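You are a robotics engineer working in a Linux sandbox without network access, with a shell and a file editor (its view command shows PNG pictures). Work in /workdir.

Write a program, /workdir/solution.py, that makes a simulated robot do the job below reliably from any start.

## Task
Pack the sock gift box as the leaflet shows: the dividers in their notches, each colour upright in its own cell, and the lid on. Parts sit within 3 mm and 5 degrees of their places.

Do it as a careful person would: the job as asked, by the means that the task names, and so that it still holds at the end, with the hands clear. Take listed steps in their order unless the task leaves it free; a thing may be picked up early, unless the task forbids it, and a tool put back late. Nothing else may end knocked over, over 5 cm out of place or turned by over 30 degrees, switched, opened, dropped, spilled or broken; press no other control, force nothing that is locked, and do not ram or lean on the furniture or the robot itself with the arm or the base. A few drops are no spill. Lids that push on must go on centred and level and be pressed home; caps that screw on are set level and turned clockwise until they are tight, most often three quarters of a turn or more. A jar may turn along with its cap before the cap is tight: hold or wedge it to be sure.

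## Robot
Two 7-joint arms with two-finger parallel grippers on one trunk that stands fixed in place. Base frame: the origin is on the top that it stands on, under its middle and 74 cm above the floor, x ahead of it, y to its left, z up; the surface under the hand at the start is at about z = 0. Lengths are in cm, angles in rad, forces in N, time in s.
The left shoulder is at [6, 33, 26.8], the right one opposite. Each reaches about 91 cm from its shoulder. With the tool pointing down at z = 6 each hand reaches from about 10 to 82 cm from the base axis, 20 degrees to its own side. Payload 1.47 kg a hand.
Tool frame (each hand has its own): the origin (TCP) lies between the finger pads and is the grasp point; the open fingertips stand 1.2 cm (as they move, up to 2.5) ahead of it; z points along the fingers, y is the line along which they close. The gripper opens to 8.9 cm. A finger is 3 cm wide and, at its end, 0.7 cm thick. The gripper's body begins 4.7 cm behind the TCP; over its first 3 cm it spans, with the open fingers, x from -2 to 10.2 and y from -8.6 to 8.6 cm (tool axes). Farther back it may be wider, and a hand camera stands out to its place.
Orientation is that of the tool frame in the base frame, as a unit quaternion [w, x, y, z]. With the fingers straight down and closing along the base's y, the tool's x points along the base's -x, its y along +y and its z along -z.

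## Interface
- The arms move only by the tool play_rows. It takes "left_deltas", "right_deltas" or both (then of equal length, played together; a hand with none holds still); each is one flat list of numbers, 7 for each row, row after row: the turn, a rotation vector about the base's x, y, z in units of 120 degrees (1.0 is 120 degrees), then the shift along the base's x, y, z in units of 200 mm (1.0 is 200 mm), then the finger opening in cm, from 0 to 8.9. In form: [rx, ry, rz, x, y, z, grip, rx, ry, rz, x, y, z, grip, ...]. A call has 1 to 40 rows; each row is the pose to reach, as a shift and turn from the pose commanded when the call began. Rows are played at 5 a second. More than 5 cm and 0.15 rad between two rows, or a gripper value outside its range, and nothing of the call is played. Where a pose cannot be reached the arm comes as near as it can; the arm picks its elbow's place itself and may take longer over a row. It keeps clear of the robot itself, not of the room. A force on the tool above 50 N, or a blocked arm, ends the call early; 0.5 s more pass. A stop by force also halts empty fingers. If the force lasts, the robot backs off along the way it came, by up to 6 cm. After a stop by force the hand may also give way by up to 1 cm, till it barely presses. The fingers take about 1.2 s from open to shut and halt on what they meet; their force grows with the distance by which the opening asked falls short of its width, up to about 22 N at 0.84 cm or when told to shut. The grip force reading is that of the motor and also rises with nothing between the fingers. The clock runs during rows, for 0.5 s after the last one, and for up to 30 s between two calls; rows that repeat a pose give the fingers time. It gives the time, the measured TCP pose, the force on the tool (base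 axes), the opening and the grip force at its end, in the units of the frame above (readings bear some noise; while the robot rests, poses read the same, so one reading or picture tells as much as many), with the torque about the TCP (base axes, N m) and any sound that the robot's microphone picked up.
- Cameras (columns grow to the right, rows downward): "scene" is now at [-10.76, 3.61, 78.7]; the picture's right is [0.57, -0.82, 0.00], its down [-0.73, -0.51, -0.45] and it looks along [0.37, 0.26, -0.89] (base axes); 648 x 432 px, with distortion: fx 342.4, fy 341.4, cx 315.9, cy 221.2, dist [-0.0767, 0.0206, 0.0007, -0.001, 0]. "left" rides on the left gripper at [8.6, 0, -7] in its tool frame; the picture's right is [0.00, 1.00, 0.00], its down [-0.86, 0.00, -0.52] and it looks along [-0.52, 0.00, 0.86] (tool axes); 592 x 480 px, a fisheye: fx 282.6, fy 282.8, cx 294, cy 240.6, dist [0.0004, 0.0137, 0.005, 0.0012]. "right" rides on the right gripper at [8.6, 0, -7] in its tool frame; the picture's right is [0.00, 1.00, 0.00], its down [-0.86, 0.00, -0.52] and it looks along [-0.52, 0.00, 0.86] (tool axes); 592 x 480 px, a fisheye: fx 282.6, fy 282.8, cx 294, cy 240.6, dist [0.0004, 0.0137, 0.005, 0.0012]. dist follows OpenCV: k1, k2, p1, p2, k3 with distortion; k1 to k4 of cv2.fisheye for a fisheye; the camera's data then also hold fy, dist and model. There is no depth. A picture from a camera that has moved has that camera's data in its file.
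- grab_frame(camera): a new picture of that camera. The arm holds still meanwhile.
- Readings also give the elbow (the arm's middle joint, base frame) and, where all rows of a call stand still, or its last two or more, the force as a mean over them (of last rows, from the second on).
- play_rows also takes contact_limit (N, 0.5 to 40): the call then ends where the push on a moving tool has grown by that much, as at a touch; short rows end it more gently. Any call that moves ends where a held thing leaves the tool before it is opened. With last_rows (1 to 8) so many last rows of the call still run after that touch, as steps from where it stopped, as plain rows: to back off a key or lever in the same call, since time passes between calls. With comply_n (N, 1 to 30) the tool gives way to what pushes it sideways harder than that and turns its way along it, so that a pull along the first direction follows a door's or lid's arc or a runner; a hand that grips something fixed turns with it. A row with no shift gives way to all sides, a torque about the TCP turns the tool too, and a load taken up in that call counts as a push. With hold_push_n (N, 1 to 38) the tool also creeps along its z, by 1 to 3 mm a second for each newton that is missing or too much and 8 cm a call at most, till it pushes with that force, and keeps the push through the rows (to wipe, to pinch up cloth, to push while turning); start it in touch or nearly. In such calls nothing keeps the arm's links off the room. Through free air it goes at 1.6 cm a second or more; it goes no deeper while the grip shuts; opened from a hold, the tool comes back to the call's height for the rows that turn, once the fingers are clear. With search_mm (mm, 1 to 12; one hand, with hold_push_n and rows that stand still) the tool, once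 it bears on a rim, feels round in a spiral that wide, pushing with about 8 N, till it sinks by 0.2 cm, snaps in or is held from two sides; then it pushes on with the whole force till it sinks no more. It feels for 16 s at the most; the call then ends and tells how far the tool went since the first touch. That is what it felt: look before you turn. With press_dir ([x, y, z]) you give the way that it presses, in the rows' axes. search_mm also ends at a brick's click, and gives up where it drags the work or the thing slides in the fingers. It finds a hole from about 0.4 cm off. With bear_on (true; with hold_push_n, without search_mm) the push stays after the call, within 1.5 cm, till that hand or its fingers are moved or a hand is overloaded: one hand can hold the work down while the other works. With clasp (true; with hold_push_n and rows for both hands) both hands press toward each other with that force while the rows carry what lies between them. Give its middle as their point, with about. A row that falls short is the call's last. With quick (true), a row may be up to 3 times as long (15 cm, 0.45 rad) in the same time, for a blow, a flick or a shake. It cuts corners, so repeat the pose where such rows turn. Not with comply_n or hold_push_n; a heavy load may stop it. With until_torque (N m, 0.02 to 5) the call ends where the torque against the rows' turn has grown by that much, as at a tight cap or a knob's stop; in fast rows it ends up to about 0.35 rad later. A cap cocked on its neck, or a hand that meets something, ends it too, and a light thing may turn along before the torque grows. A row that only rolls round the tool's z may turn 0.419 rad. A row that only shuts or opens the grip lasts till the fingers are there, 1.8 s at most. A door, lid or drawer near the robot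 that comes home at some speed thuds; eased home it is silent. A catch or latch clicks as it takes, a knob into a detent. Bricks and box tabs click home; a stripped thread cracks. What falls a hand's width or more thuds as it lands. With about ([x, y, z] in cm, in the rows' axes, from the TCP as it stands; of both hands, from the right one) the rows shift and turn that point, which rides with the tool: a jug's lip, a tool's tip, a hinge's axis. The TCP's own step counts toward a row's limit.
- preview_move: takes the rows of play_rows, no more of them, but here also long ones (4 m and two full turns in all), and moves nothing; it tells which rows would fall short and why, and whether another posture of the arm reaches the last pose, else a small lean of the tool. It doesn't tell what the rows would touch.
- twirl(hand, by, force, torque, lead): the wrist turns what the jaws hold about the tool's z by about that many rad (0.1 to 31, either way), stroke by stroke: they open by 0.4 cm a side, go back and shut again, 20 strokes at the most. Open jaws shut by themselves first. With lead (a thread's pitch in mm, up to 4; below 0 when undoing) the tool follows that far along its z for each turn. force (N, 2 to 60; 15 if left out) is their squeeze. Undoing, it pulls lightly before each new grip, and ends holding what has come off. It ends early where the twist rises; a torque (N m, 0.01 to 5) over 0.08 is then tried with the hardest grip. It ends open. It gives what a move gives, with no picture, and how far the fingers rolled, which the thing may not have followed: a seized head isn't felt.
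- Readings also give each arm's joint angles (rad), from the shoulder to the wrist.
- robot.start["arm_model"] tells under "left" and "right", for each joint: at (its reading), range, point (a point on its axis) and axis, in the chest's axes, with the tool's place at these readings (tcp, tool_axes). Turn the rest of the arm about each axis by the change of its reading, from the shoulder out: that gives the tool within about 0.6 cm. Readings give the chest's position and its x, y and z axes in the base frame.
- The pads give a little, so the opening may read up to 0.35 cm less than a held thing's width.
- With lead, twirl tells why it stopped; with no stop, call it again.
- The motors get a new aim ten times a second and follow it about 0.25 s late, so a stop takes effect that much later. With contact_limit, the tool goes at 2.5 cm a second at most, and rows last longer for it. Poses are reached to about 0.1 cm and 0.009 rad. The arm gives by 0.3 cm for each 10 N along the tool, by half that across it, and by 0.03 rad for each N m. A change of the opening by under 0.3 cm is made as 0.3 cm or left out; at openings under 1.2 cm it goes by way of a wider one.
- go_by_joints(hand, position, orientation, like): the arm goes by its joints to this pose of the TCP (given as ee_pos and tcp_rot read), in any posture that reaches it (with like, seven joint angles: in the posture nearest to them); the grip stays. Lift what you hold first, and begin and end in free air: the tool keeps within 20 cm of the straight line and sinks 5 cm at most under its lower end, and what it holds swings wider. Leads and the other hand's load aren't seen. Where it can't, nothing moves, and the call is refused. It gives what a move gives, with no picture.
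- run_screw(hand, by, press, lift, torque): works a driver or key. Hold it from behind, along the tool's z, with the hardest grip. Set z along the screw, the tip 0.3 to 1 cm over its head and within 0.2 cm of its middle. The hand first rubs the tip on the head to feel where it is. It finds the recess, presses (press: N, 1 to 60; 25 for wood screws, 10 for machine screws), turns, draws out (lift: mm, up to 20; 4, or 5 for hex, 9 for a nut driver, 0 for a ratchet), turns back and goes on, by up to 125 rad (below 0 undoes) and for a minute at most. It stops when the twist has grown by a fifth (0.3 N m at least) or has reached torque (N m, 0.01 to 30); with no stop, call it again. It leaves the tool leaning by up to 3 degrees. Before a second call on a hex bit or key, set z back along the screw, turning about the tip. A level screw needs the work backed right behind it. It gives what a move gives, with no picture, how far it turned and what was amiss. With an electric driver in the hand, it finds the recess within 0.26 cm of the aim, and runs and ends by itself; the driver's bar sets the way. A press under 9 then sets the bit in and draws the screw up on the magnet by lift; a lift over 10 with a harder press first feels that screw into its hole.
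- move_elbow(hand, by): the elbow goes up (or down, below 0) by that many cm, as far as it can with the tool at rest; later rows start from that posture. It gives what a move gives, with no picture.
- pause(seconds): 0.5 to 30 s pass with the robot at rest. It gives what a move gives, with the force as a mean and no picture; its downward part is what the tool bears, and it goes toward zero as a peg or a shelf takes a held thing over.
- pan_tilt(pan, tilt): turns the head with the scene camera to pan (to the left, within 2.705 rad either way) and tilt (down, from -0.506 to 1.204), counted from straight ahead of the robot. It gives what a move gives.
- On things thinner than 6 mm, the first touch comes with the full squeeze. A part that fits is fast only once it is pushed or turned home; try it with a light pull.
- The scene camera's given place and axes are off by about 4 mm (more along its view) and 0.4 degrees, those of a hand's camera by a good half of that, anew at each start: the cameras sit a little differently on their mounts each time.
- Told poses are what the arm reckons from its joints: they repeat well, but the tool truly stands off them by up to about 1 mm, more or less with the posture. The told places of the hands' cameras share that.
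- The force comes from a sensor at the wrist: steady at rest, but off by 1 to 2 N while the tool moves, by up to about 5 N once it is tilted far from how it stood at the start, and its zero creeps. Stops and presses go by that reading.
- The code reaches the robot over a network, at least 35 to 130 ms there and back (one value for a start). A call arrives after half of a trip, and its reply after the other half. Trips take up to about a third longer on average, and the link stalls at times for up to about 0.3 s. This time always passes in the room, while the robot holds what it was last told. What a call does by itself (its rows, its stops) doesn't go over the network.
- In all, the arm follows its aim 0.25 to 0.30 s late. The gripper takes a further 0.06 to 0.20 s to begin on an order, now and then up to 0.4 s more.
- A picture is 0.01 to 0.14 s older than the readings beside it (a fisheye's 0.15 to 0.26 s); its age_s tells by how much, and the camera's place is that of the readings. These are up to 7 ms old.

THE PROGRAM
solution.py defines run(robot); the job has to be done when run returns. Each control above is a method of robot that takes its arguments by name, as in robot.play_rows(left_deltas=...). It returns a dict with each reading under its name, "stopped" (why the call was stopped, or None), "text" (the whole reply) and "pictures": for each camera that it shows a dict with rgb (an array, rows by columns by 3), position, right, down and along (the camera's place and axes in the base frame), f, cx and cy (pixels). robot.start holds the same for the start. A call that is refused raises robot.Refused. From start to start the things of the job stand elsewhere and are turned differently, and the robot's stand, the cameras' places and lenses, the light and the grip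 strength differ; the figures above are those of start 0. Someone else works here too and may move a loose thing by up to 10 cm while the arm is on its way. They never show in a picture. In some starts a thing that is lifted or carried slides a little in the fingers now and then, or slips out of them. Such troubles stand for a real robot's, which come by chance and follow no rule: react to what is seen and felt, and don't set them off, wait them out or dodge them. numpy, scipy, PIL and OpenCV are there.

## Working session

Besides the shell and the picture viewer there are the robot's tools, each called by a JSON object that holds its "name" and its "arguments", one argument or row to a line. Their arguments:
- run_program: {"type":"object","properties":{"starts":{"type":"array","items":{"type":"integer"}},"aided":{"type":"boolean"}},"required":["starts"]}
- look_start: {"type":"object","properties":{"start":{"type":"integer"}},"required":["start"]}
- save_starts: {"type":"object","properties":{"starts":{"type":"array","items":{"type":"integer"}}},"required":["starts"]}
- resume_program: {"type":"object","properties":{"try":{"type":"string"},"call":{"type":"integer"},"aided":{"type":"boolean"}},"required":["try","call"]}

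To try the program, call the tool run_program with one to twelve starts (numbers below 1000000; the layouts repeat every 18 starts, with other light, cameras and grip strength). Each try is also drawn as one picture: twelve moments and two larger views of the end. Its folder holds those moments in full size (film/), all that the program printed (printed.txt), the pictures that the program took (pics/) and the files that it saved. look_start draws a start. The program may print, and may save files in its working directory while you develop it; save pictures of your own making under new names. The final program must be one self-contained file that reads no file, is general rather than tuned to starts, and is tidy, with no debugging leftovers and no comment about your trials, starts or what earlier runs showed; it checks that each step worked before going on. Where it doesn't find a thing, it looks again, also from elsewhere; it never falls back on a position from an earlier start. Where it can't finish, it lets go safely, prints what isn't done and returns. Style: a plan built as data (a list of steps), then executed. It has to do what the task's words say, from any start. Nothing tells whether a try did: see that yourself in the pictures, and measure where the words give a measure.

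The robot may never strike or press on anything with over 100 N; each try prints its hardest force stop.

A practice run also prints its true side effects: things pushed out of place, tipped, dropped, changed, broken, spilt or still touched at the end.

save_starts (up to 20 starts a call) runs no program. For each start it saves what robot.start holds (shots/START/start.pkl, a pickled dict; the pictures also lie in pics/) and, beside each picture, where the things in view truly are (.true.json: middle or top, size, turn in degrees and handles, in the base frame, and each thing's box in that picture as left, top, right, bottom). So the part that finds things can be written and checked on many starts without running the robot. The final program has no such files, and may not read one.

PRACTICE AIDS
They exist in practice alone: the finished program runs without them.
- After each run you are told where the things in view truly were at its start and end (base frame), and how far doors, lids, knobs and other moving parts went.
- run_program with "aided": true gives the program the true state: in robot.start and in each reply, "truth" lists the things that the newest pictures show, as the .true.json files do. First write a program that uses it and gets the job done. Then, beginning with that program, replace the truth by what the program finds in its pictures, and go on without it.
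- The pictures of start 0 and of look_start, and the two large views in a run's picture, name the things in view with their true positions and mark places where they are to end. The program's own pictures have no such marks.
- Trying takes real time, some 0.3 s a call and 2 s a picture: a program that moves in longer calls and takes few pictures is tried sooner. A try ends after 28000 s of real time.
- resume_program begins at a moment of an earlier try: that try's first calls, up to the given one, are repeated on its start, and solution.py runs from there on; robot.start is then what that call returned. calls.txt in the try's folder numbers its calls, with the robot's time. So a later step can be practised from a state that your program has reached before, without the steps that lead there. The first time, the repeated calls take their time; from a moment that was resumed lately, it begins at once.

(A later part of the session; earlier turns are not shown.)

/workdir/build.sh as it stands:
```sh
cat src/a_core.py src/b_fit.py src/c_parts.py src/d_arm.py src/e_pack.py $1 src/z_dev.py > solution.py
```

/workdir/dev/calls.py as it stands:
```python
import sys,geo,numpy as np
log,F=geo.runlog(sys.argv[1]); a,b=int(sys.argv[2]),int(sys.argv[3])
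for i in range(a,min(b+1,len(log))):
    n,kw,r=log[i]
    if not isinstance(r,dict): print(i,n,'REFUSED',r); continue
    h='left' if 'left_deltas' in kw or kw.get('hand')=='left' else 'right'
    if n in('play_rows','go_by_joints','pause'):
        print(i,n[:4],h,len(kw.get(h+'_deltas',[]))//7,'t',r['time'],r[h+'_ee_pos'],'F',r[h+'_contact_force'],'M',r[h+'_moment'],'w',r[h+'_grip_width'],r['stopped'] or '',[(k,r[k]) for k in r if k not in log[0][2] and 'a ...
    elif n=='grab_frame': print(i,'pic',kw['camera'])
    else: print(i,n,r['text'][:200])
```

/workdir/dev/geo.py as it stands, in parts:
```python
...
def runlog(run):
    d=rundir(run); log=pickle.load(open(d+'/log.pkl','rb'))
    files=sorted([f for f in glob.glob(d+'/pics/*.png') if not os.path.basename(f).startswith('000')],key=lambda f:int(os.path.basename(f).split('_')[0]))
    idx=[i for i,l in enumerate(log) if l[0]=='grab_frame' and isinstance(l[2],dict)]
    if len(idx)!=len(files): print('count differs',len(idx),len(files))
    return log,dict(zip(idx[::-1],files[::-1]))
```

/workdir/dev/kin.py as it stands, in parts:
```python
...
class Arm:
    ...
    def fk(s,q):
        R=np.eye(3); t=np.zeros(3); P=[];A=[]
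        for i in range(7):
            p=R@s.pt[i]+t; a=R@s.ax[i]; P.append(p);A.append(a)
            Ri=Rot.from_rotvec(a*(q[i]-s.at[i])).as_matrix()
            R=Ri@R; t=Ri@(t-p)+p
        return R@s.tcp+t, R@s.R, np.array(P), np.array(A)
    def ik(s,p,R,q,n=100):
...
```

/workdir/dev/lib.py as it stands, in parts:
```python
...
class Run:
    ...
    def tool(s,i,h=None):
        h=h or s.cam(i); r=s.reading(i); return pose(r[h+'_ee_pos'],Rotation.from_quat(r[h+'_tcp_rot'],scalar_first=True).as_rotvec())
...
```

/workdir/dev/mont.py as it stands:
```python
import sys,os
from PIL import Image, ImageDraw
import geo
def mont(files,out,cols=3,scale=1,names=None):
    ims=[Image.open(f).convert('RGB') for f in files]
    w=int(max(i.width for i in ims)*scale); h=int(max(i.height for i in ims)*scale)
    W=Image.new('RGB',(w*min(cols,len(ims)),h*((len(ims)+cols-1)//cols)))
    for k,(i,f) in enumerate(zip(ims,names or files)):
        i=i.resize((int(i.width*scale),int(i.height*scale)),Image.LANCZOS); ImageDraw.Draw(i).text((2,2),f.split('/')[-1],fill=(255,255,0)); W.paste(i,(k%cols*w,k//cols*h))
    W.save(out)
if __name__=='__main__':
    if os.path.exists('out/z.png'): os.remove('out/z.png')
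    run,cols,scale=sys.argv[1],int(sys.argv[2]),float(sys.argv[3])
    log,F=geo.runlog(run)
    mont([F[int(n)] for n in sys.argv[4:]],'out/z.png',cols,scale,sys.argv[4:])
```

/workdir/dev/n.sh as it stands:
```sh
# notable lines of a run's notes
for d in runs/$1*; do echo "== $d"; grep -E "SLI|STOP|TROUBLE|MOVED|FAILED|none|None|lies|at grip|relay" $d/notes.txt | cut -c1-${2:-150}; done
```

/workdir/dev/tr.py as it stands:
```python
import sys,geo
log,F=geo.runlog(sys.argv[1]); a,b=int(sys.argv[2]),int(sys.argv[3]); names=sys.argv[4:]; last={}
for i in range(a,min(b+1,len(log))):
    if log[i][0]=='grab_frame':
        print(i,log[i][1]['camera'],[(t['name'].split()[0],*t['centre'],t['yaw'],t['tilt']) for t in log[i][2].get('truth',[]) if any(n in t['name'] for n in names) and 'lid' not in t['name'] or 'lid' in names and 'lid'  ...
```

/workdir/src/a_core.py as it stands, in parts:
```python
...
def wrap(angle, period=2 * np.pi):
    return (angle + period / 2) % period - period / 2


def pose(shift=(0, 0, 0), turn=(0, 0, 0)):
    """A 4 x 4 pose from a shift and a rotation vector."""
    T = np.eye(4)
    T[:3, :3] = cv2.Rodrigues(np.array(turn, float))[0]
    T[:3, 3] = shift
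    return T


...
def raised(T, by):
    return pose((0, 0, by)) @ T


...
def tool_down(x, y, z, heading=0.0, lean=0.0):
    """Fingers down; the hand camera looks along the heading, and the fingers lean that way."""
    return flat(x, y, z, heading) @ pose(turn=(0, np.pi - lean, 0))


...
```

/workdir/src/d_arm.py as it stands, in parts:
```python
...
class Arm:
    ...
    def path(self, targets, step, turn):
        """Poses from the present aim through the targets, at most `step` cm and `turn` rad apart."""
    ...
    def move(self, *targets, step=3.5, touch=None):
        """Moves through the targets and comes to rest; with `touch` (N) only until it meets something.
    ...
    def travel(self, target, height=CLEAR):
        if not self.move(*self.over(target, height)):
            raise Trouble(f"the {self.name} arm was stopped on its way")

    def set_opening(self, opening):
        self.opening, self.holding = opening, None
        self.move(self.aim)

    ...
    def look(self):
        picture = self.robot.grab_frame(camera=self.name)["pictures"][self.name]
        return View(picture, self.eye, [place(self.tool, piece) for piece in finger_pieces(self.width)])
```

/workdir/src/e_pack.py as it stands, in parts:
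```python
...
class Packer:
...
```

{"name": "run_program", "arguments": {
  "starts": [4,1,5],
  "aided": true
}}

```text
start 4: the program ran to its end; ended at 661 s after 333 calls; force stops 0; side effects: none; picture: runs/014_start4/film.png
truly, at the start (base frame, cm): sock box middle [25.5, 20.0, 2.2], turned -90.0 degrees; long divider middle [23.4, 45.3, 3.1], turned -72.0 degrees; short divider middle [13.7, 42.2, 3.1], turned -72.0 degrees; short divider middle [17.0, 43.2, 3.1], turned -72.0 degrees; short divider middle [20.2, 44.3, 3.1], turned -72.0 degrees; red sock roll middle [30.4, -15.7, 3.1], turned -75.0 degrees; orange sock roll middle [21.1, -14.2, 3.1], turned -61.0 degrees; yellow sock roll middle [45.9, -3.4, 3.1], turned -8.0 degrees; green sock roll middle [11.8, 1.7, 3.1], turned 17.0 degrees; white sock roll middle [26.4, 2.1, 3.1], turned 125.0 degrees; blue sock roll middle [44.6, 8.3, 3.1], turned 142.0 degrees; pink sock roll middle [21.7, -5.9, 3.1], turned -171.0 degrees; purple sock roll middle [35.1, -8.0, 3.1], turned -115.0 degrees; sock box lid middle [42.2, 27.2, 3.2], turned -97.0 degrees; leaflet middle [62.6, 16.7, 13.3], turned -90.0 degrees; slotted block middle [18.6, 43.7, 1.2], turned -72.0 degrees
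truly, at the end (base frame, cm): sock box middle [24.4, 19.4, 2.2], turned -91.0 degrees; long divider middle [24.4, 19.4, 2.3], turned -91.0 degrees; short divider middle [24.6, 25.1, 2.3], turned 178.0 degrees; short divider middle [24.4, 19.4, 2.3], turned 179.0 degrees; short divider middle [24.2, 13.5, 2.3], turned 179.0 degrees; red sock roll middle [27.5, 27.9, 3.5], turned -46.0 degrees; orange sock roll middle [27.3, 22.2, 3.5], turned -47.0 degrees; yellow sock roll middle [27.2, 16.3, 3.5], turned -70.0 degrees; green sock roll middle [27.1, 10.5, 3.5], turned -44.0 degrees; white sock roll middle [21.7, 28.0, 3.5], turned 154.0 degrees; blue sock roll middle [21.5, 22.3, 3.5], turned -174.0 degrees; pink sock roll middle [21.4, 16.5, 3.5], turned -157.0 degrees; purple sock roll middle [21.3, 10.7, 3.5], turned -116.0 degrees; sock box lid middle [24.4, 19.3, 6.2], turned -91.0 degrees; slotted block middle [18.3, 43.7, 1.2], turned -72.0 degrees; taped stock carton middle [58.0, -31.0, 6.5], turned -88.0 degrees
cpu 31

start 1: the program ran to its end; ended at 682 s after 357 calls; force stops 0; side effects: none; picture: runs/014_start1/film.png
truly, at the start (base frame, cm): sock box middle [26.8, 31.5, 2.2], turned -91.0 degrees; long divider middle [27.1, 57.1, 3.1], turned -115.0 degrees; short divider middle [17.9, 61.4, 3.1], turned -115.0 degrees; short divider middle [21.0, 60.0, 3.1], turned -115.0 degrees; short divider middle [24.1, 58.6, 3.1], turned -115.0 degrees; red sock roll middle [33.0, -8.9, 3.1], turned -94.0 degrees; orange sock roll middle [20.0, -5.8, 3.1], turned -44.0 degrees; yellow sock roll middle [38.2, -0.3, 3.1], turned -9.0 degrees; green sock roll middle [18.9, 12.7, 3.1], turned 27.0 degrees; white sock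 roll middle [30.0, 11.9, 3.1], turned 106.0 degrees; blue sock roll middle [46.9, 13.5, 3.1], turned 145.0 degrees; pink sock roll middle [10.8, 3.6, 3.1], turned -171.0 degrees; purple sock roll middle [28.7, 3.5, 3.1], turned -104.0 degrees; sock box lid middle [43.3, 34.2, 3.2], turned -97.0 degrees; taped stock carton middle [58.0, -21.0, 6.5], turned -88.0 degrees; slotted block middle [22.5, 59.3, 1.2], turned -115.0 degrees
truly, at the end (base frame, cm): sock box middle [26.3, 31.2, 2.2], turned -91.0 degrees; long divider middle [26.4, 31.2, 2.3], turned -91.0 degrees; short divider middle [26.5, 37.0, 2.3], turned 178.0 degrees; short divider middle [26.4, 31.2, 2.3], turned 178.0 degrees; short divider middle [26.2, 25.4, 2.3], turned 179.0 degrees; red sock roll middle [29.5, 39.8, 3.5], turned -20.0 degrees; orange sock roll middle [29.3, 34.1, 3.5], turned 45.0 degrees; yellow sock roll middle [29.1, 28.1, 3.5], turned -86.0 degrees; green sock roll middle [29.1, 22.4, 3.5], turned 55.0 degrees; white sock roll middle [23.6, 39.9, 3.5], turned 165.0 degrees; blue sock roll middle [23.6, 34.1, 3.5], turned -172.0 degrees; pink sock roll middle [23.4, 28.4, 3.5], turned -157.0 degrees; purple sock roll middle [23.2, 22.6, 3.5], turned -90.0 degrees; sock box lid middle [26.4, 31.2, 6.2], turned -91.0 degrees; slotted block middle [22.5, 59.3, 1.2], turned -115.0 degrees; taped stock carton middle [58.0, -21.0, 6.5], turned -88.0 degrees
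cpu 39

start 5: the program ran to its end; ended at 4889 s after 2973 calls; force stops 0; side effects: wj red socks on the floor; picture: runs/014_start5/film.png
truly, at the start (base frame, cm): sock box middle [26.6, 31.3, 2.2], turned -91.0 degrees; long divider middle [38.3, 61.4, 3.1], turned -87.0 degrees; short divider middle [28.1, 60.9, 3.1], turned -87.0 degrees; short divider middle [31.5, 61.0, 3.1], turned -87.0 degrees; short divider middle [34.9, 61.2, 3.1], turned -87.0 degrees; red sock roll middle [34.5, -4.4, 3.1], turned -105.0 degrees; orange sock roll middle [24.3, -4.9, 3.1], turned -23.0 degrees; yellow sock roll middle [47.5, 3.9, 3.1], turned -15.0 degrees; green sock roll middle [10.6, 15.4, 3.1], turned 30.0 degrees; white sock roll middle [26.8, 11.7, 3.1], turned 98.0 degrees; blue sock roll middle [40.7, 13.7, 3.1], turned 123.0 degrees; pink sock roll middle [15.9, 3.2, 3.1], turned 155.0 degrees; purple sock roll middle [37.0, 5.3, 3.1], turned -126.0 degrees; sock box lid middle [42.5, 32.0, 3.2], turned -90.0 degrees; taped stock carton middle [58.0, -21.0, 6.5], turned -88.0 degrees; leaflet middle [61.0, 29.9, 13.3], turned -90.0 degrees
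truly, at the end (base frame, cm): sock box middle [26.2, 31.0, 2.2], turned -91.0 degrees; long divider middle [26.2, 31.0, 2.3], turned -91.0 degrees; short divider middle [26.2, 31.0, 2.3], turned 179.0 degrees; short divider middle [26.2, 25.2, 2.3], turned 180.0 degrees; short divider middle [26.2, 36.8, 2.3], turned 180.0 degrees; red sock roll middle [48.8, -55.0, -71.6], turned -33.0 degrees; orange sock roll middle [29.2, 33.8, 3.5], turned 37.0 degrees; yellow sock roll middle [29.1, 28.1, 3.5], turned -90.0 degrees; green sock roll middle [29.0, 22.3, 3.5], turned 74.0 degrees; white sock roll middle [23.4, 39.7, 3.5], turned 156.0 degrees; blue sock roll middle [23.4, 33.9, 3.5], turned 168.0 degrees; pink sock roll middle [23.3, 28.1, 3.5], turned 154.0 degrees; purple sock roll middle [23.3, 22.3, 3.5], turned -107.0 degrees; sock box lid middle [26.2, 31.0, 6.2], turned -91.0 degrees; slotted block middle [33.2, 61.1, 1.2], turned -87.0 degrees; taped stock carton middle [58.0, -21.0, 6.5], turned -88.0 degrees
FAILED
cpu 532
```

```bash
cd /workdir; sh dev/n.sh "014_start[14]" 130; grep -v preview runs/014_start5/notes.txt | cut -c1-150 | sed -n '25,62p'; grep -c TROUBLE runs/014_start5/notes.txt; grep -v preview runs/014_start5/notes.txt | awk '{$1=""; print}' | cut -c1-30 | sort | uniq -c | sort -rn | head -5
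```

```text
== runs/014_start1
154 red right cost 0.4 relay
== runs/014_start4
48   STOPPED in entry [-0.02 -0.07  0.5 ] 2.696424301535611
85   STOPPED in entry [-0.11 -0.01  0.25] 2.451497011247697
152 red right cost 0.0 relay
154     spiral 0.82 0.87
157     spiral 0.76 0.64
180 red right cost 0.0 relay
182     spiral 0.78 0.85
185     spiral 0.77 0.6
208 red right cost 0.0 relay
210     spiral 0.82 0.86
213     spiral 0.8 0.63
230 red right cost 0.0 relay
232     spiral 0.79 0.85
235     spiral 0.79 0.63
252 red right cost 0.0 relay
254     spiral 0.78 0.81
257     spiral 0.8 0.6
274 red right cost 0.0 relay
276     spiral 0.82 0.83
279     spiral 0.81 0.59
302 red right cost 0.0 relay
304     spiral 0.78 0.84
307     spiral 0.79 0.61
330 red right cost 0.0 relay
332     spiral 0.77 0.85
335     spiral 0.8 0.61
358 red right cost 0.0 relay
360     spiral 0.79 0.91
363     spiral 0.78 0.69
386 red right cost 0.0 relay
388     spiral 0.79 0.85
391     spiral 0.79 0.6
414 red right cost 0.0 relay
416     spiral 0.76 0.84
419     spiral 0.78 0.63
442 red right cost 0.0 relay
444     spiral 0.78 0.84
447     spiral 0.8 0.62
470 red right cost 0.0 relay
472     spiral 0.78 0.84
7
    102  red right cost 0.0 relay
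      8  spiral 0.79 0.85
      7  spiral 0.78 0.84
      6  spiral 0.8 0.58
      6  spiral 0.79 0.61
```

```bash
cd /workdir && sed -n '/^15[0-9] red/,/^208 red/p' runs/014_start5/notes.txt | cut -c1-230 | head -30; grep -nE "SLI|TROUBLE|lies|MOVED" runs/014_start5/notes.txt | cut -c1-200 | head -30
```

```text
152 red right cost 0.0 relay
154     spiral 0.82 0.87
157     spiral 0.76 0.64
168   preview fails left [38.1  -0.95  6.49  1.22  0.   -0.  ] [24.06  0.28  6.9   1.29  0.    0.  ] hort: row 5, 6, 7 (row 5: joint 1 at its end (1 is at the shoulder); short by 0.4 cm and 0.0 rad; another posture of the arm rea
169   preview fails left [38.1  -0.95  6.49 -0.61  0.    0.  ] [24.06  0.28  6.9  -0.54  0.    0.  ] hort: row 6, 7 (row 6: joint 1 at its end (1 is at the shoulder); short by 8.6 cm and 0.017 rad; another posture of the arm reac
170   preview fails left [38.1  -0.95  6.49  1.22  0.   -0.  ] [24.06  0.28  6.9   1.03  0.    0.  ] hort: row 5, 6, 7 (row 5: joint 1 at its end (1 is at the shoulder); short by 0.4 cm and 0.0 rad; another posture of the arm rea
171   preview fails left [38.1  -0.95  6.49 -0.88  0.    0.  ] [24.06  0.28  6.9  -1.07  0.   -0.  ] hort: row 5, 6, 7 (row 5: joint 1 at its end (1 is at the shoulder); short by 0.4 cm and 0.017 rad; another posture of the arm r
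172   preview fails left [38.1  -0.95  6.49 -2.45 -0.    0.  ] [24.06  0.28  6.9  -2.64  0.    0.  ] hort: row 5, 6, 7, 8, 9, 10, 11 (row 5: joint 1, 5, 7 at its end (1 is at the shoulder); short by 3.9 cm and 1.204 rad; another 
173   preview fails left [38.1  -0.95  6.49 -0.61  0.    0.  ] [24.06  0.28  6.9  -0.28  0.    0.  ] hort: row 6, 7 (row 6: joint 1 at its end (1 is at the shoulder); short by 8.6 cm and 0.017 rad; another posture of the arm reac
174   preview fails left [38.1  -0.95  6.49 -2.19 -0.    0.  ] [38.04 -0.95  6.5  -2.19  0.    0.  ] hort: row 5, 6, 7, 8, 9, 10 (row 5: joint 1, 5, 7 at its end (1 is at the shoulder); short by 4.4 cm and 1.379 rad; another post
175   preview fails left [38.1  -0.95  6.49 -0.88  0.    0.  ] [38.04 -0.95  6.5  -0.88  0.    0.  ] hort: row 5, 6, 7, 8, 9 (row 5: joint 1 at its end (1 is at the shoulder); short by 0.4 cm and 0.017 rad; another posture of the
176   preview fails left [38.1  -0.95  6.49  1.48  0.   -0.  ] [38.04 -0.95  6.5   1.48  0.   -0.  ] hort: row 5, 6, 7, 8, 9 (row 5: joint 1 at its end (1 is at the shoulder); short by 0.4 cm and 0.0 rad; another posture of the a
177   preview fails left [38.1  -0.95  6.49 -0.09  0.    0.  ] [38.04 -0.95  6.5   0.17  0.    0.  ] hort: row 5, 6, 7, 8, 9 (row 5: joint 1 at its end (1 is at the shoulder); short by 0.4 cm and 0.017 rad; another posture of the
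178   preview fails left [38.1  -0.95  6.49 -1.14  0.    0.  ] [38.04 -0.95  6.5  -0.88 -0.   -0.  ] hort: row 6, 7, 8, 9 (row 6: joint 1 at its end (1 is at the shoulder); short by 8.6 cm and 0.017 rad; another posture of the ar
179   preview fails left [38.1  -0.95  6.49  0.96  0.   -0.  ] [38.04 -0.95  6.5   0.69  0.    0.  ] hort: row 5, 6, 7, 8, 9 (row 5: joint 1 at its end (1 is at the shoulder); short by 0.4 cm and 0.0 rad; another posture of the a
180 red right cost 0.0 relay
182     spiral 0.78 0.85
185     spiral 0.77 0.6
196   preview fails left [38.   -0.95  6.47  1.47  0.    0.  ] [24.06  0.28  6.9   1.55  0.   -0.  ] hort: row 6, 7 (row 6: joint 1 at its end (1 is at the shoulder); short by 8.6 cm and 0.0 rad; another posture of the arm reache
197   preview fails left [38.   -0.95  6.47 -0.88 -0.    0.  ] [24.06  0.28  6.9  -0.81  0.    0.  ] hort: row 6, 7 (row 6: joint 1 at its end (1 is at the shoulder); short by 8.6 cm and 0.0 rad; another posture of the arm reache
198   preview fails left [38.   -0.95  6.47  1.21  0.    0.  ] [24.06  0.28  6.9   1.03  0.    0.  ] hort: row 6, 7 (row 6: joint 1 at its end (1 is at the shoulder); short by 8.6 cm and 0.017 rad; another posture of the arm reac
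199   preview fails left [38.   -0.95  6.47 -0.88 -0.    0.  ] [24.06  0.28  6.9  -1.07  0.   -0.  ] hort: row 6, 7 (row 6: joint 1 at its end (1 is at the shoulder); short by 8.6 cm and 0.0 rad; another posture of the arm reache
200   preview fails left [38.   -0.95  6.47 -2.45 -0.   -0.  ] [24.06  0.28  6.9  -2.64  0.    0.  ] hort: row 5, 6, 7, 8, 9, 10, 11 (row 5: joint 1, 5, 7 at its end (1 is at the shoulder); short by 3.9 cm and 1.187 rad; another 
201   preview fails left [38.   -0.95  6.47 -0.62 -0.    0.  ] [24.06  0.28  6.9  -0.28  0.    0.  ] hort: row 6, 7 (row 6: joint 1 at its end (1 is at the shoulder); short by 8.6 cm and 0.017 rad; another posture of the arm reac
202   preview fails left [38.   -0.95  6.47  1.47  0.    0.  ] [38.04 -0.95  6.5   1.48  0.   -0.  ] hort: row 6, 7, 8, 9 (row 6: joint 1 at its end (1 is at the shoulder); short by 8.6 cm and 0.0 rad; another posture of the arm 
203   preview fails left [38.   -0.95  6.47 -1.41 -0.    0.  ] [38.04 -0.95  6.5  -1.4   0.    0.  ] hort: row 5, 6, 7, 8, 9 (row 5: joint 1, 7 at its end (1 is at the shoulder); short by 7.9 cm and 1.972 rad; another posture of 
204   preview fails left [38.   -0.95  6.47  0.95  0.    0.  ] [38.04 -0.95  6.5   0.95  0.    0.  ] hort: row 6, 7, 9 (row 6: joint 1 at its end (1 is at the shoulder); short by 8.6 cm and 0.0 rad; another posture of the arm rea
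205   preview fails left [38.   -0.95  6.47  0.69  0.    0.  ] [38.04 -0.95  6.5   0.43  0.    0.  ] hort: row 5, 6, 7, 8, 9 (row 5: joint 1 at its end (1 is at the shoulder); short by 0.3 cm and 0.017 rad; another posture of the
206   preview fails left [38.   -0.95  6.47  1.74  0.   -0.  ] [38.04 -0.95  6.5   1.48  0.    0.  ] hort: row 5, 6, 7, 8, 9 (row 5: joint 1 at its end (1 is at the shoulder); short by 0.4 cm and 0.0 rad; another posture of the a
207   preview fails left [38.   -0.95  6.47 -0.88 -0.    0.  ] [38.04 -0.95  6.5  -0.62  0.    0.  ] hort: row 6, 7, 8, 9 (row 6: joint 1 at its end (1 is at the shoulder); short by 8.6 cm and 0.0 rad; another posture of the arm 
11:74   SLID [-0.31 -0.01  0.24] 4.2 err [-0.03  0.   -0.01] tilt 4 vs 4.1
13:77   SLID [-0.29 -0.01  0.2 ] 4.3 err [-0.03  0.04 -0.01] tilt 0 vs 0.2
579:1231 TROUBLE the red slipped from the fingers
580:1232 SLIP red right [27.85  2.13 10.91] from [27.82  2.01  0.25]
581:1239   lies [([27.8, 2.3, 3.1], -94.0, 0)]
993:2119 TROUBLE the red does not go in
1016:2165 TROUBLE the red does not go in
1087:2302 TROUBLE the red slipped from the fingers
1088:2303 SLIP red right [27.85  2.06 13.68] from [27.89  2.07  0.24]
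1089:2310   lies [([27.6, 2.3, 3.1], -102.0, 0)]
1310:2767 TROUBLE the red does not go in
1317:2784 TROUBLE the orange does not go in
1321:2796 TROUBLE the red slipped from the fingers
1322:2797 SLIP red right [27.97  1.84 13.49] from [27.67  2.21  0.3 ]
1323:2804   lies [([28.2, 1.8, 15.1], 9.0, 4)]
```

```bash
cd /workdir && python dev/calls.py 14_5 1229 1233 | cut -c1-260; python dev/calls.py 14_5 2300 2304 | cut -c1-260;  python dev/calls.py 14_5 2786 2812 | cut -c1-200; python dev/tr.py 14_5 2760 2830 red | cut -c1-100; sed -n 1305,1335p runs/014_start5/notes.txt | grep -v preview | cut -c1-120
```

```text
1229 play right 11 t 1890.8 [27.82, 2.01, 14.57] F [-0.8, 0.1, 0.1] M [-0.03, -0.1, -0.03] w 4.71  
1230 play right 5 t 1892.5 [27.9, 2.14, 13.52] F [-1.0, 0.4, 0.0] M [-0.07, -0.13, -0.03] w 4.71  
1231 play right 7 t 1894.6 [27.85, 2.13, 10.91] F [-0.7, 0.4, 0.5] M [-0.06, -0.09, -0.03] w 3.52 stopped in row 7 (right hand): the held thing left the tool; the commanded pose is now the measured one [('stopped in row 7 (right hand)', 'the held thing left th
1232 play left 3 t 1895.9 [11.17, 62.57, 21.97] F [-1.8, 0.7, -1.4] M [-0.15, -0.26, -0.01] w 2.0  
1233 play right 3 t 1897.1 [27.85, 2.12, 10.9] F [-0.7, 0.3, 0.3] M [-0.04, -0.08, -0.03] w 0.0  
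2300 pic right
2301 play right 3 t 3669.8 [27.9, 2.05, 6.74] F [-0.5, 0.5, -0.1] M [-0.07, -0.03, -0.02] w 4.76  
2302 play right 11 t 3671.9 [27.85, 2.06, 13.68] F [-0.8, 0.7, 0.2] M [-0.11, -0.09, -0.01] w 1.63 stopped in row 9 (right hand): the held thing left the tool; the commanded pose is now the measured one [('stopped in row 9 (right hand)', 'the held thing left t
2303 play left 3 t 3673.2 [11.17, 62.57, 21.97] F [-1.9, 0.9, -2.0] M [-0.17, -0.28, -0.04] w 2.0  
2304 play right 3 t 3674.4 [27.87, 2.04, 13.66] F [-0.9, 0.9, -0.2] M [-0.13, -0.11, -0.01] w 0.0  
2786 play right 5 t 4492.6 [27.97, 1.52, 15.01] F [-0.9, 0.2, -0.5] M [-0.04, -0.11, -0.02] w 4.67  
2787 play right 5 t 4494.3 [27.97, 1.85, 13.46] F [-0.8, 0.4, -0.3] M [-0.06, -0.1, -0.02] w 4.65  
2788 play right 7 t 4496.3 [27.99, 1.85, 10.92] F [-1.0, 0.1, 0.0] M [-0.03, -0.12, -0.02] w 4.65  
2789 play right 30 t 4500.9 [27.99, 1.9, 7.87] F [-0.8, 0.3, 0.6] M [-0.02, -0.14, -0.02] w 4.65 stopped in row 20 (right hand): the force on the tool changed by as much as was asked; the commanded po
2790 play right 6 t 4502.8 [27.95, 1.85, 13.53] F [-1.1, 0.4, -0.1] M [-0.06, -0.13, -0.03] w 4.65  
2791 play right 7 t 4504.8 [28.29, 1.83, 10.93] F [-0.8, 0.4, -0.4] M [-0.07, -0.09, -0.02] w 4.65  
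2792 play right 30 t 4509.3 [28.29, 1.85, 7.9] F [-1.1, 0.2, 0.5] M [-0.07, -0.08, -0.03] w 4.65 stopped in row 19 (right hand): the force on the tool changed by as much as was asked; the commanded po
2793 play right 6 t 4511.1 [27.94, 1.85, 13.48] F [-1.0, 0.5, -0.5] M [-0.07, -0.12, -0.02] w 4.65  
2794 play right 7 t 4513.2 [27.64, 1.83, 10.85] F [-0.9, 0.2, -0.4] M [-0.02, -0.1, -0.01] w 4.65  
2795 play right 30 t 4517.6 [27.69, 1.89, 7.9] F [-1.5, 0.5, 0.3] M [-0.1, -0.15, -0.03] w 4.65 stopped in row 19 (right hand): the force on the tool changed by as much as was asked; the commanded pos
2796 play right 6 t 4519.4 [27.97, 1.84, 13.49] F [-1.0, 0.4, -0.5] M [-0.06, -0.12, -0.02] w 4.49  
2797 play left 3 t 4520.6 [11.17, 62.57, 21.97] F [-0.8, 1.9, -2.1] M [-0.3, -0.09, -0.03] w 2.0  
2798 play right 3 t 4521.8 [27.97, 1.84, 13.48] F [-1.1, 0.4, -0.6] M [-0.07, -0.13, -0.02] w 4.49  
2799 play right 25 t 4527.4 [27.99, 1.82, 19.99] F [-0.9, 0.2, -0.3] M [-0.04, -0.1, -0.02] w 4.49  
2800 pic right
2801 play right 22 t 4532.6 [27.99, 1.86, 19.96] F [-0.7, 0.4, -0.5] M [-0.08, -0.07, -0.02] w 4.49  
2802 pic right
2803 play right 22 t 4537.7 [28.0, 1.85, 19.98] F [-0.7, 0.3, -0.4] M [-0.04, -0.07, -0.02] w 4.49  
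2804 pic right
2805 play right 3 t 4539.1 [28.0, 1.85, 19.98] F [-0.7, 0.3, -0.3] M [-0.05, -0.07, -0.03] w 4.49  
2806 play right 23 t 4544.3 [40.2, -31.5, 26.06] F [-1.1, 0.4, -0.5] M [-0.06, -0.13, -0.03] w 4.49  
2807 play right 10 t 4546.9 [36.89, -41.19, 28.0] F [-0.6, 0.4, -0.4] M [-0.08, -0.05, -0.02] w 4.49  
2808 pic scene
2809 preview_move left hand would fall short: row 6, 7, 8, 9 (row 6: joint 1 at its end (1 is at the shoulder); short by 9.8 cm and 0.087 rad; another posture of the arm reaches the last pose)
2810 preview_move left hand would fall short: row 6, 7, 8, 9 (row 6: joint 1 at its end (1 is at the shoulder); short by 9.8 cm and 0.244 rad; another posture of the arm reaches the last pose)
2811 preview_move left hand would fall short: row 6, 7, 8, 9, 10, 11, 12, 13 (row 6: joint 1, 7 at its end (1 is at the shoulder); short by 4.0 cm and 1.292 rad; another posture of the arm reaches the
2812 preview_move left hand would fall short: row 6, 7, 8, 9 (row 6: joint 1 at its end (1 is at the shoulder); short by 9.9 cm and 0.297 rad; another posture of the arm reaches the last pose)
2800 right [('red', 27.9, 2.1, 15.1, 129.0, 4)]
2802 right [('red', 27.8, 1.8, 15.1, -111.0, 4)]
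2804 right [('red', 28.2, 1.8, 15.1, 9.0, 4)]
2808 scene [('red', 36.8, -41.1, 23.1, 176.0, 3)]
2817 right [('red', 48.8, -55.0, -71.6, -33.0, 90)]
2820 right [('red', 48.8, -55.0, -71.6, -33.0, 90)]
2824 right [('red', 48.8, -55.0, -71.6, -33.0, 90)]
2830 right [('red', 48.8, -55.0, -71.6, -33.0, 90)]
2755   STOPPED 0.60 (0, 0) 5
2758   STOPPED 0.59 (0.3, 0) 5
2761   STOPPED 0.59 (-0.3, 0) 5
2764   STOPPED 0.58 (0, 0.3) 5
2767   STOPPED 0.59 (0, -0.3) 5
2767 TROUBLE the red does not go in
2769 FAILED pack ['red']
2772   STOPPED 0.94 (0, 0) 5
2775   STOPPED 0.95 (0.3, 0) 5
2778   STOPPED 0.96 (-0.3, 0) 5
2781   STOPPED 0.96 (0, 0.3) 5
2784   STOPPED 1.39 (0, -0.3) 5
2784 TROUBLE the orange does not go in
2789   STOPPED 1.37 (0, 0) 5
2792   STOPPED 1.40 (0.3, 0) 5
2795   STOPPED 1.40 (-0.3, 0) 5
2796 TROUBLE the red slipped from the fingers
2797 SLIP red right [27.97  1.84 13.49] from [27.67  2.21  0.3 ]
2804   lies [([28.2, 1.8, 15.1], 9.0, 4)]
2815 orange right cost 3.2 
2817     spiral 0.84 0.74
2820     spiral 0.74 0.48
2824     match 0.75
2824   in hand [-0.03 -0.    0.07] 0.3 err [-0.05 -0.04 -0.04] tilt 0 vs 0.4
2830     spiral 0.82 0.74
```

```bash
cd /workdir && grep -v preview runs/014_start4/notes.txt | sed -n 3,26p | cut -c1-130; python dev/calls.py 14_4 42 56 | cut -c1-120;  python dev/calls.py 14_4 78 86 | cut -c1-120; python dev/tr.py 14_4 30 100 "sock box" long | cut -c1-120 | sed -n '1~2p'
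```

```text
32 long divider left cost 0.1 
43     support 0.85
43   in hand [ 0.04 -0.03  0.01] 0.0 err [ 0.04  0.03 -0.09] tilt 0 vs 0.3
48   STOPPED in entry [-0.02 -0.07  0.5 ] 2.696424301535611
51     support 0.84
51   in hand [ 0.01 -0.04  0.02] -0.1 err [-0.02  0.04 -0.03] tilt 1 vs 1.4
63     support 0.99
63   check (([ 0.  ,  0.05, -0.01]), 'err [ 0.06  0.08 -0.01] tilt 0 vs 0.2')
67 short divider left cost 1.0 
78     support 0.68
78   in hand [-0.19  0.    0.05] -0.7 err [-0.11  0.04 -0.13] tilt 0 vs 0.2
85   STOPPED in entry [-0.11 -0.01  0.25] 2.451497011247697
88     support 0.72
88   in hand [-0.23  0.    0.05] -0.6 err [-0.06  0.04 -0.08] tilt 0 vs 0.2
101     support 0.96
101   check (([ 0.  , -0.02,  0.  ]), 'err [ 0.09 -0.05  0.  ] tilt 0 vs 0.3')
105 short divider left cost 0.4 
116     support 0.78
116   in hand [-0.02 -0.02  0.08] -0.4 err [-0.06  0.01 -0.09] tilt 0 vs 0.2
128     support 0.94
128   check (([-0.  ,  0.01, -0.01]), 'err [-0.07 -0.06 -0.01] tilt 0 vs 0.3')
131 short divider left cost 1.3 
142     support 0.73
142   in hand [-0.   -0.04  0.08] 0.0 err [-0.05  0.   -0.11] tilt 0 vs 0.2
42 pic left
43 pic right
44 play left 3 t 93.7 [25.51, 22.1, 9.23] F [0.2, -0.1, -0.1] M [0.03, 0.01, 0.0] w 0.29  
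45 play left 14 t 97.2 [25.52, 22.12, 7.27] F [0.2, 0.1, -0.2] M [0.0, 0.01, 0.01] w 0.29  
46 play left 6 t 99.2 [25.51, 21.59, 7.32] F [0.2, 0.0, -0.4] M [0.01, 0.03, 0.0] w 0.29  
47 play left 5 t 100.2 [25.51, 21.6, 7.31] F [0.2, 0.0, -0.5] M [0.01, 0.03, 0.0] w 0.29  [('left hand out of reach, app
48 play left 5 t 101.3 [25.51, 21.6, 7.31] F [0.2, 0.1, -0.5] M [-0.01, 0.03, -0.01] w 0.29  [('left hand out of reach, 
49 play left 5 t 102.9 [25.47, 21.99, 9.43] F [0.2, 0.0, -0.3] M [0.01, 0.02, -0.01] w 0.29  
50 pic left
51 pic right
52 play left 3 t 104.5 [25.57, 21.8, 9.27] F [0.1, -0.3, -0.4] M [0.05, 0.0, 0.0] w 0.29  
53 play left 14 t 107.9 [25.6, 21.74, 7.29] F [0.1, 0.2, -0.2] M [-0.01, 0.0, 0.01] w 0.29  
54 play left 6 t 109.8 [25.62, 21.23, 7.28] F [0.2, 0.6, -0.2] M [0.0, 0.03, 0.0] w 0.29  
55 play left 5 t 111.4 [25.58, 21.33, 6.81] F [0.2, -0.2, -0.2] M [0.03, 0.02, 0.0] w 0.29  
56 play left 3 t 112.6 [25.55, 21.42, 6.79] F [0.2, -0.1, -0.2] M [0.02, 0.0, -0.01] w 0.29  
78 pic right
79 play left 3 t 148.5 [28.64, 13.65, 9.39] F [0.0, 0.1, -0.3] M [-0.01, -0.01, 0.0] w 0.29  
80 play left 14 t 152.0 [28.66, 13.63, 7.45] F [0.5, -0.3, -0.2] M [0.03, 0.03, 0.01] w 0.29  
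81 play left 6 t 153.8 [28.16, 13.63, 7.45] F [0.2, -0.4, -0.3] M [0.03, 0.01, 0.0] w 0.29  
82 play left 6 t 155.3 [28.35, 13.64, 7.09] F [-0.1, -0.3, 0.6] M [0.07, 0.04, 0.01] w 0.29 stopped in row 5 (left hand)
83 play left 4 t 156.8 [28.4, 13.61, 7.1] F [-0.2, 0.0, 5.4] M [0.06, -0.11, 0.01] w 0.29  
84 play left 3 t 157.8 [28.4, 13.63, 7.11] F [0.1, -0.1, 0.8] M [0.07, 0.01, 0.01] w 0.29 stopped in row 2 (left hand): 
85 play left 4 t 159.2 [28.39, 13.61, 7.1] F [0.0, -0.2, 0.7] M [0.04, 0.0, 0.01] w 0.29 stopped in row 4 (left hand): t
86 play left 5 t 160.9 [28.36, 13.67, 9.38] F [0.3, -0.3, -0.7] M [0.05, 0.03, 0.0] w 0.29  
31 left [('sock', 25.5, 20.0, 2.2, -90.0, 0), ('long', 23.4, 45.3, 3.1, -72.0, 0)]
38 left [('sock', 25.5, 20.0, 2.2, -90.0, 0), ('long', 23.4, 45.3, 3.1, -72.0, 0)]
43 right [('sock', 25.5, 20.0, 2.2, -90.0, 0), ('long', 25.4, 20.0, 7.2, -90.0, 0)]
51 right [('sock', 25.5, 19.8, 2.2, -90.0, 0), ('long', 25.5, 20.0, 7.1, -90.0, 1)]
63 right [('sock', 25.6, 19.4, 2.2, -90.0, 0), ('long', 25.6, 19.4, 2.3, -90.0, 0)]
70 left [('sock', 25.6, 19.4, 2.2, -90.0, 0), ('long', 25.6, 19.4, 2.3, -90.0, 0)]
77 left [('sock', 25.6, 19.4, 2.2, -90.0, 0), ('long', 25.6, 19.4, 2.3, -90.0, 0)]
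87 left [('sock', 25.1, 19.5, 2.2, -91.0, 0), ('long', 25.1, 19.5, 2.3, -91.0, 0)]
100 left [('sock', 24.8, 19.3, 2.2, -91.0, 0), ('long', 24.9, 19.3, 2.3, -91.0, 0)]
```

```bash
cd /workdir && python dev/calls.py 14_4 47 47 j | cut -c90-420;  python - <<'E'
import sys; sys.path.insert(0,'dev')
import geo,numpy as np,pickle
log,F=geo.runlog('14_4')
m=log[0][2]['arm_model']['left']
print({k:v for k,v in m.items() if k in('range','axis','point','at')})
for i in (5,6,31,38,44,46,52,55,66,70,79): 
    r=log[i][2]
    if 'left_joint angles' in r: print(i,log[i][0],r['left_ee_pos'],r['left_joint angles'],r['left_elbow'])
E
python dev/mont.py 14_4 2 1 42 50 77 87
```

```text
 [('left hand out of reach, approached as far as the arm can', 'row 2 (row 2: joint 5 at its end (1 is at the shoulder); short by 0.3 cm and 0.017 rad)')] [1.147, -0.007, -0.565, 2.562, 3.079, -0.599, -0.934]
{'at': [-1.40639, -0.2597, -0.03735, 2.1595, -0.01152, 1.24215, 1.70484], 'range': [[-3.05433, 3.05433], [-2.02458, 2.05949], [-3.05433, 3.05433], [-0.05236, 3.15905], [-3.05433, 3.05433], [-1.65806, 3.10669], [-3.05433, 3.05433]], 'point': [[6.0, 33.0, 0.0], [6.0, 33.0, 0.0], [4.77, 25.58, 28.32], [5.4, 30.61, 29.67], [9.91, 65.24, 25.93], [9.91, 65.24, 25.93], [10.89, 72.77, 16.23]], 'axis': [[0.0, 0.0, -1.0], [-0.9865, 0.1637, 0.0], [0.042, 0.2534, -0.9665], [-0.9917, 0.1279, -0.0096], [-0.1241, -0.9382, 0.3232], [-0.9913, 0.1316, 0.0013], [0.0013, 0.0003, 1.0]]}
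5 go_by_joints [11.23, 62.53, 21.97] [-0.293, -0.096, -1.035, 2.121, 3.044, -1.075, -0.319] [4.61, 37.3, 56.2]
6 pan_tilt [11.22, 62.53, 21.96] [-0.293, -0.096, -1.037, 2.121, 3.046, -1.075, -0.319] [4.5, 37.3, 56.21]
44 play_rows [25.51, 22.1, 9.23] [0.941, -0.066, -0.374, 2.553, 3.058, -0.667, -0.934] [9.31, 31.7, 56.38]
46 play_rows [25.51, 21.59, 7.32] [1.147, -0.007, -0.565, 2.562, 3.079, -0.599, -0.934] [10.32, 30.3, 56.09]
52 play_rows [25.57, 21.8, 9.27] [1.147, -0.058, -0.546, 2.543, 3.032, -0.675, -0.88] [9.61, 31.63, 56.29]
55 play_rows [25.58, 21.33, 6.81] [2.215, -0.19, -1.524, 2.581, 2.777, -0.607, -0.569] [13.39, 34.11, 55.61]
79 play_rows [28.64, 13.65, 9.39] [2.628, -0.836, -1.466, 2.492, 2.044, -1.087, -1.222] [27.19, 38.89, 46.91]
```

View /workdir/out/z.png

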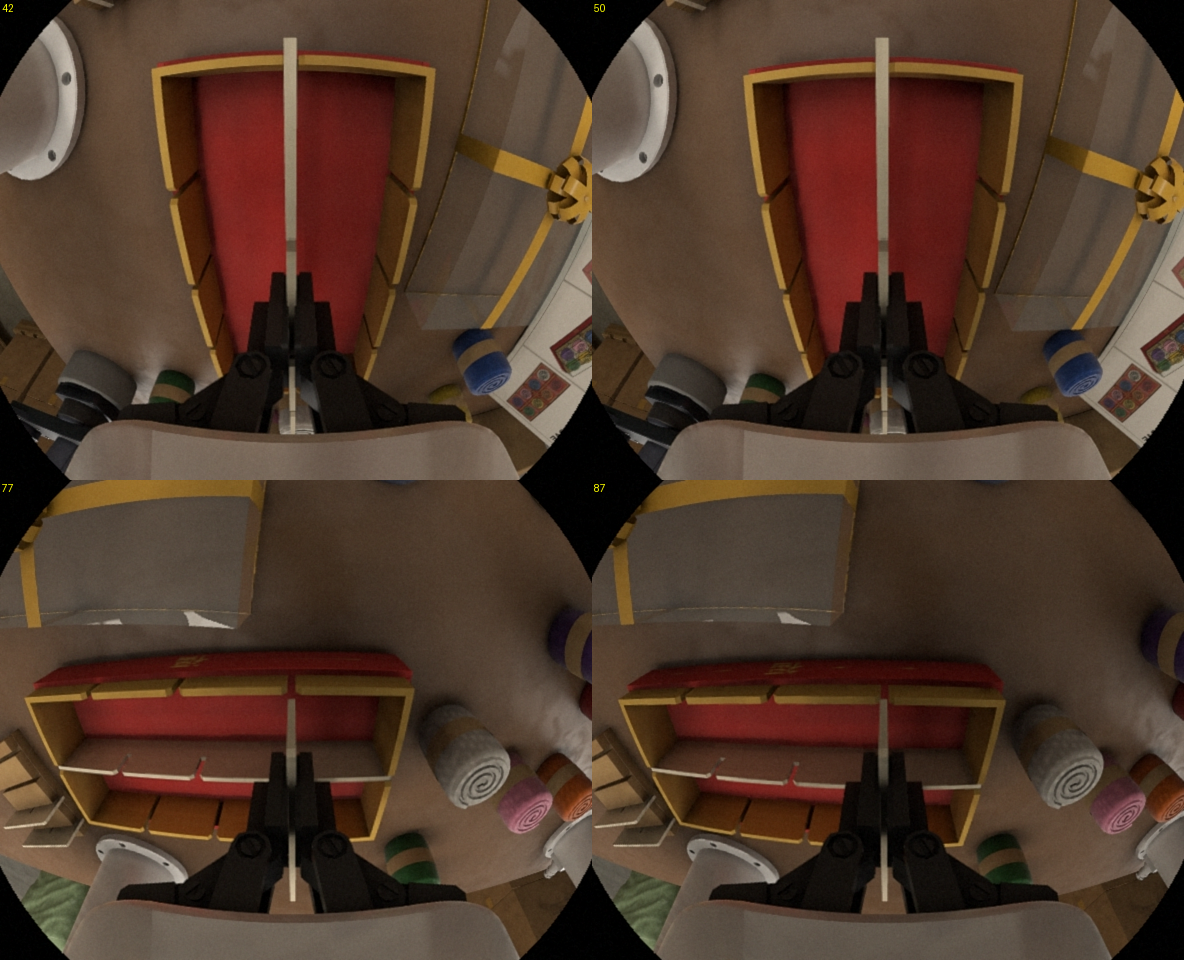

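```bash
cd /workdir && cat dev/kin.py; python - <<'E'
import sys; sys.path.insert(0,'dev')
import geo,numpy as np
for run in '14_4','14_1','12_3','12_0':
    log,F=geo.runlog(run)
    J=np.array([r['left_joint angles']+r['left_ee_pos'] for n,k,r in log if isinstance(r,dict) and 'left_deltas' in k and r['left_ee_pos'][2]<12])
    print(run,J[:,:7].min(0).round(2),J[:,:7].max(0).round(2))
    print('  oor',[(i,[v for kk,v in r.items() if 'out of reach' in kk][0][:70]) for i,(n,k,r) in enumerate(log) if isinstance(r,dict) and any('out of reach' in kk for kk in r)])
E
```

```text
import numpy as np, pickle
from scipy.spatial.transform import Rotation as Rot
class Arm:
    def __init__(s,m,chest):
        s.at=np.array(m['at']); s.rng=np.array(m['range']); s.pt=np.array(m['point'])+chest; s.ax=np.array(m['axis']); s.ax/=np.linalg.norm(s.ax,axis=1)[:,None]
        s.tcp=np.array(m['tcp'])+chest; s.R=np.array(m['tool_axes']).T
    def fk(s,q):
        R=np.eye(3); t=np.zeros(3); P=[];A=[]
        for i in range(7):
            p=R@s.pt[i]+t; a=R@s.ax[i]; P.append(p);A.append(a)
            Ri=Rot.from_rotvec(a*(q[i]-s.at[i])).as_matrix()
            R=Ri@R; t=Ri@(t-p)+p
        return R@s.tcp+t, R@s.R, np.array(P), np.array(A)
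    def ik(s,p,R,q,n=100):
        q=np.array(q,float)
        for _ in range(n):
            p0,R0,P,A=s.fk(q)
            e=np.r_[p-p0,20*Rot.from_matrix(R@R0.T).as_rotvec()]
            if np.linalg.norm(e)<.01: break
            J=np.vstack([np.cross(A,p0-P).T,20*A.T])
            dq=J.T@np.linalg.solve(J@J.T+np.eye(6)*1.0,e)
            dq*=min(1,.3/np.abs(dq).max())
            q=np.clip(q+dq,s.rng[:,0],s.rng[:,1])
        return q,np.linalg.norm(e)
def down(yaw):
    return Rot.from_euler('z',yaw).as_matrix()@np.diag([-1.,1,-1])Traceback (most recent call last):
  File "<stdin>", line 5, in <module>
KeyError: 'left_ee_pos'
```

```bash
cd /workdir && cat > dev/t2.py <<'E'
from lib import *
import kin
for run in '14_4','14_1','12_3','12_0':
    log,F=geo.runlog(run)
    J=np.array([r['left_joint angles']+r['left_ee_pos'] for n,k,r in log if n=='play_rows' and 'left_deltas' in k and r['left_ee_pos'][2]<12])
    print(run,J[:,:7].min(0).round(2),J[:,:7].max(0).round(2))
    print('  oor',[(i,[v for kk,v in r.items() if 'out of reach' in kk][0][:70]) for i,(n,k,r) in enumerate(log) if isinstance(r,dict) and any('out of reach' in kk for kk in r)])
m=log[0][2]['arm_model']['left']; K=kin.Arm(m,np.array(log[0][2]['chest position']))
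q=np.array([-0.293, -0.096, -1.035, 2.121, 3.044, -1.075, -0.319]); p,R,P,A=K.fk(q)
for k in range(40):
    p0,R0,P,A=K.fk(q); J=np.vstack([np.cross(A,p0-P).T,20*A.T]); n=np.linalg.svd(J)[2][-1]
    if k==0: n0=n*np.sign(-n[4])
    n*=np.sign(n@n0); n0=n
    q,_=K.ik(p,R,q+.06*n)
    if k%4==0: print(q.round(2),P[3].round())
E
python dev/t2.py
```

```text
14_4 [-0.1  -1.03 -2.07  1.63  1.96 -1.22 -1.66] [ 3.06 -0.01 -0.37  2.96  3.08 -0.52  2.02]
  oor [(47, 'row 2 (row 2: joint 5 at its end (1 is at the shoulder); short by 0.3 '), (48, 'row 2 (row 2: joint 5 at its end (1 is at the shoulder); short by 0.3 ')]
14_1 [ 0.87 -0.89 -2.12  1.66  2.13 -1.15 -0.14] [ 2.98 -0.07 -0.52  2.81  3.07 -0.5   2.23]
  oor []
12_3 [ 0.8  -0.65 -2.05  2.02  2.32 -0.99 -1.36] [ 3.02 -0.19 -1.09  2.62  2.85 -0.56  1.72]
  oor []
12_0 [ 0.35 -0.8  -2.14  1.87  2.28 -1.08 -1.41] [ 2.99  0.16  0.47  2.79  3.06 -0.48  1.69]
  oor [(74, 'row 3 (row 3: the arm would meet the other arm; short by 1.1 cm and 0.')]
[-0.25 -0.1  -1.07  2.12  3.03 -1.08 -0.31] [ 5. 37. 56.]
[-0.08 -0.15 -1.2   2.12  2.98 -1.08 -0.24] [ 3. 38. 56.]
[ 0.07 -0.24 -1.28  2.13  2.88 -1.1  -0.13] [ 1. 38. 56.]
[ 0.17 -0.35 -1.3   2.14  2.76 -1.13  0.01] [-1. 39. 55.]
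[ 0.24 -0.47 -1.29  2.16  2.65 -1.18  0.15] [-4. 40. 54.]
[ 0.31 -0.6  -1.27  2.18  2.53 -1.24  0.29] [-6. 42. 52.]
[ 0.38 -0.73 -1.24  2.2   2.43 -1.32  0.42] [-9. 44. 50.]
[ 0.44 -0.87 -1.2   2.22  2.33 -1.41  0.54] [-11.  46.  48.]
[ 0.5  -1.02 -1.17  2.24  2.24 -1.51  0.66] [-12.  48.  45.]
[ 0.57 -1.16 -1.13  2.26  2.17 -1.63  0.76] [-13.  50.  41.]
```

```bash
cd /workdir && grep -v preview runs/014_start1/notes.txt | sed -n 3,12p | cut -c1-100; python dev/calls.py 14_1 60 70 | cut -c1-100; cat > dev/exp3.py <<'E'
def run(robot):
    p=Packer(robot,[]); L,R=p.arms; L.opening=0
    def show(tag):
        L.look(); T=[t for t in robot.truth if t['name'].startswith('short') and t['centre'][0]>27]
        print(tag, L.tool[:3,3], L.width, T); return T
    L.travel(tool_down(34,52,16,0))
    L.move(tool_down(34,52,7,0)@pose(turn=(.5,0,0)))
    L.set_opening(3); L.move(raised(L.aim,8)); L.move(tool_down(30,52,16,0))
    t=show('dropped')[0]
    robot._t=t
    c=t['centre']; yaw=wrap(np.radians(t['yaw']),np.pi)
    G=tool_down(c[0],c[1],2.15,yaw); L.opening=4.9
    L.move(raised(G,3)); show('hover')
    L.move(raised(G,-.4),step=.2,touch=2); print('touch',L.tool[:3,3])
    L.move(raised(L.aim,.2)); L.set_opening(0); r=robot.pause(seconds=.5); print(L.tool[:3,3],L.width,r['left_contact_force'],r['left_finger_force'])
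    L.move(raised(L.aim,14),step=1); show('lifted')
    L.move(L.aim@pose(turn=(0,0,1))); show('turned')
E
sh build.sh dev/exp3.py
```

```text
36 long divider left cost 0.1 
47     support 0.80
47   in hand [0.01 0.01 0.05] -0.2 err [ 0.02 -0.15 -0.09] tilt 0 vs 0.4
59     support 1.00
59   check (([0.  , 0.04, 0.02]), 'err [-0.03 -0.09  0.02] tilt 0 vs 0.2')
63 short divider left cost 1.0 
74     support 0.68
74   in hand [-0.08 -0.01  0.04] 0.3 err [-0.1  -0.03 -0.07] tilt 0 vs 0.1
86     support 0.99
86   check (([-0.  , -0.01,  0.03]), 'err [-0.07 -0.1   0.03] tilt 0 vs 0.4')
60 play left 17 t 126.0 [24.04, 54.01, 20.96] F [0.2, -0.2, 0.0] M [0.05, 0.02, 0.01] w 2.01  
61 pic left
62 preview_move left hand would fall short: row 8 (row 8: the arm would meet the other arm; short by
63 preview_move every row is in reach
64 play left 14 t 130.0 [22.74, 55.75, 11.39] F [0.2, 0.0, -0.1] M [0.02, 0.02, 0.01] w 2.28  
65 play right 6 t 131.8 [33.68, 3.92, 16.0] F [0.0, 0.2, 0.1] M [-0.03, 0.0, 0.0] w 0.0  
66 pic left
67 play left 3 t 133.2 [22.78, 55.8, 10.42] F [0.2, -0.1, 0.2] M [0.04, 0.03, 0.01] w 2.28  
68 play left 12 t 136.1 [22.76, 55.82, 5.39] F [0.3, -0.2, 0.1] M [0.04, 0.04, 0.01] w 2.28  
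69 pic left
70 play left 3 t 138.0 [22.76, 55.82, 5.38] F [0.4, -0.2, 0.1] M [0.04, 0.06, 0.0] w 0.26  
```

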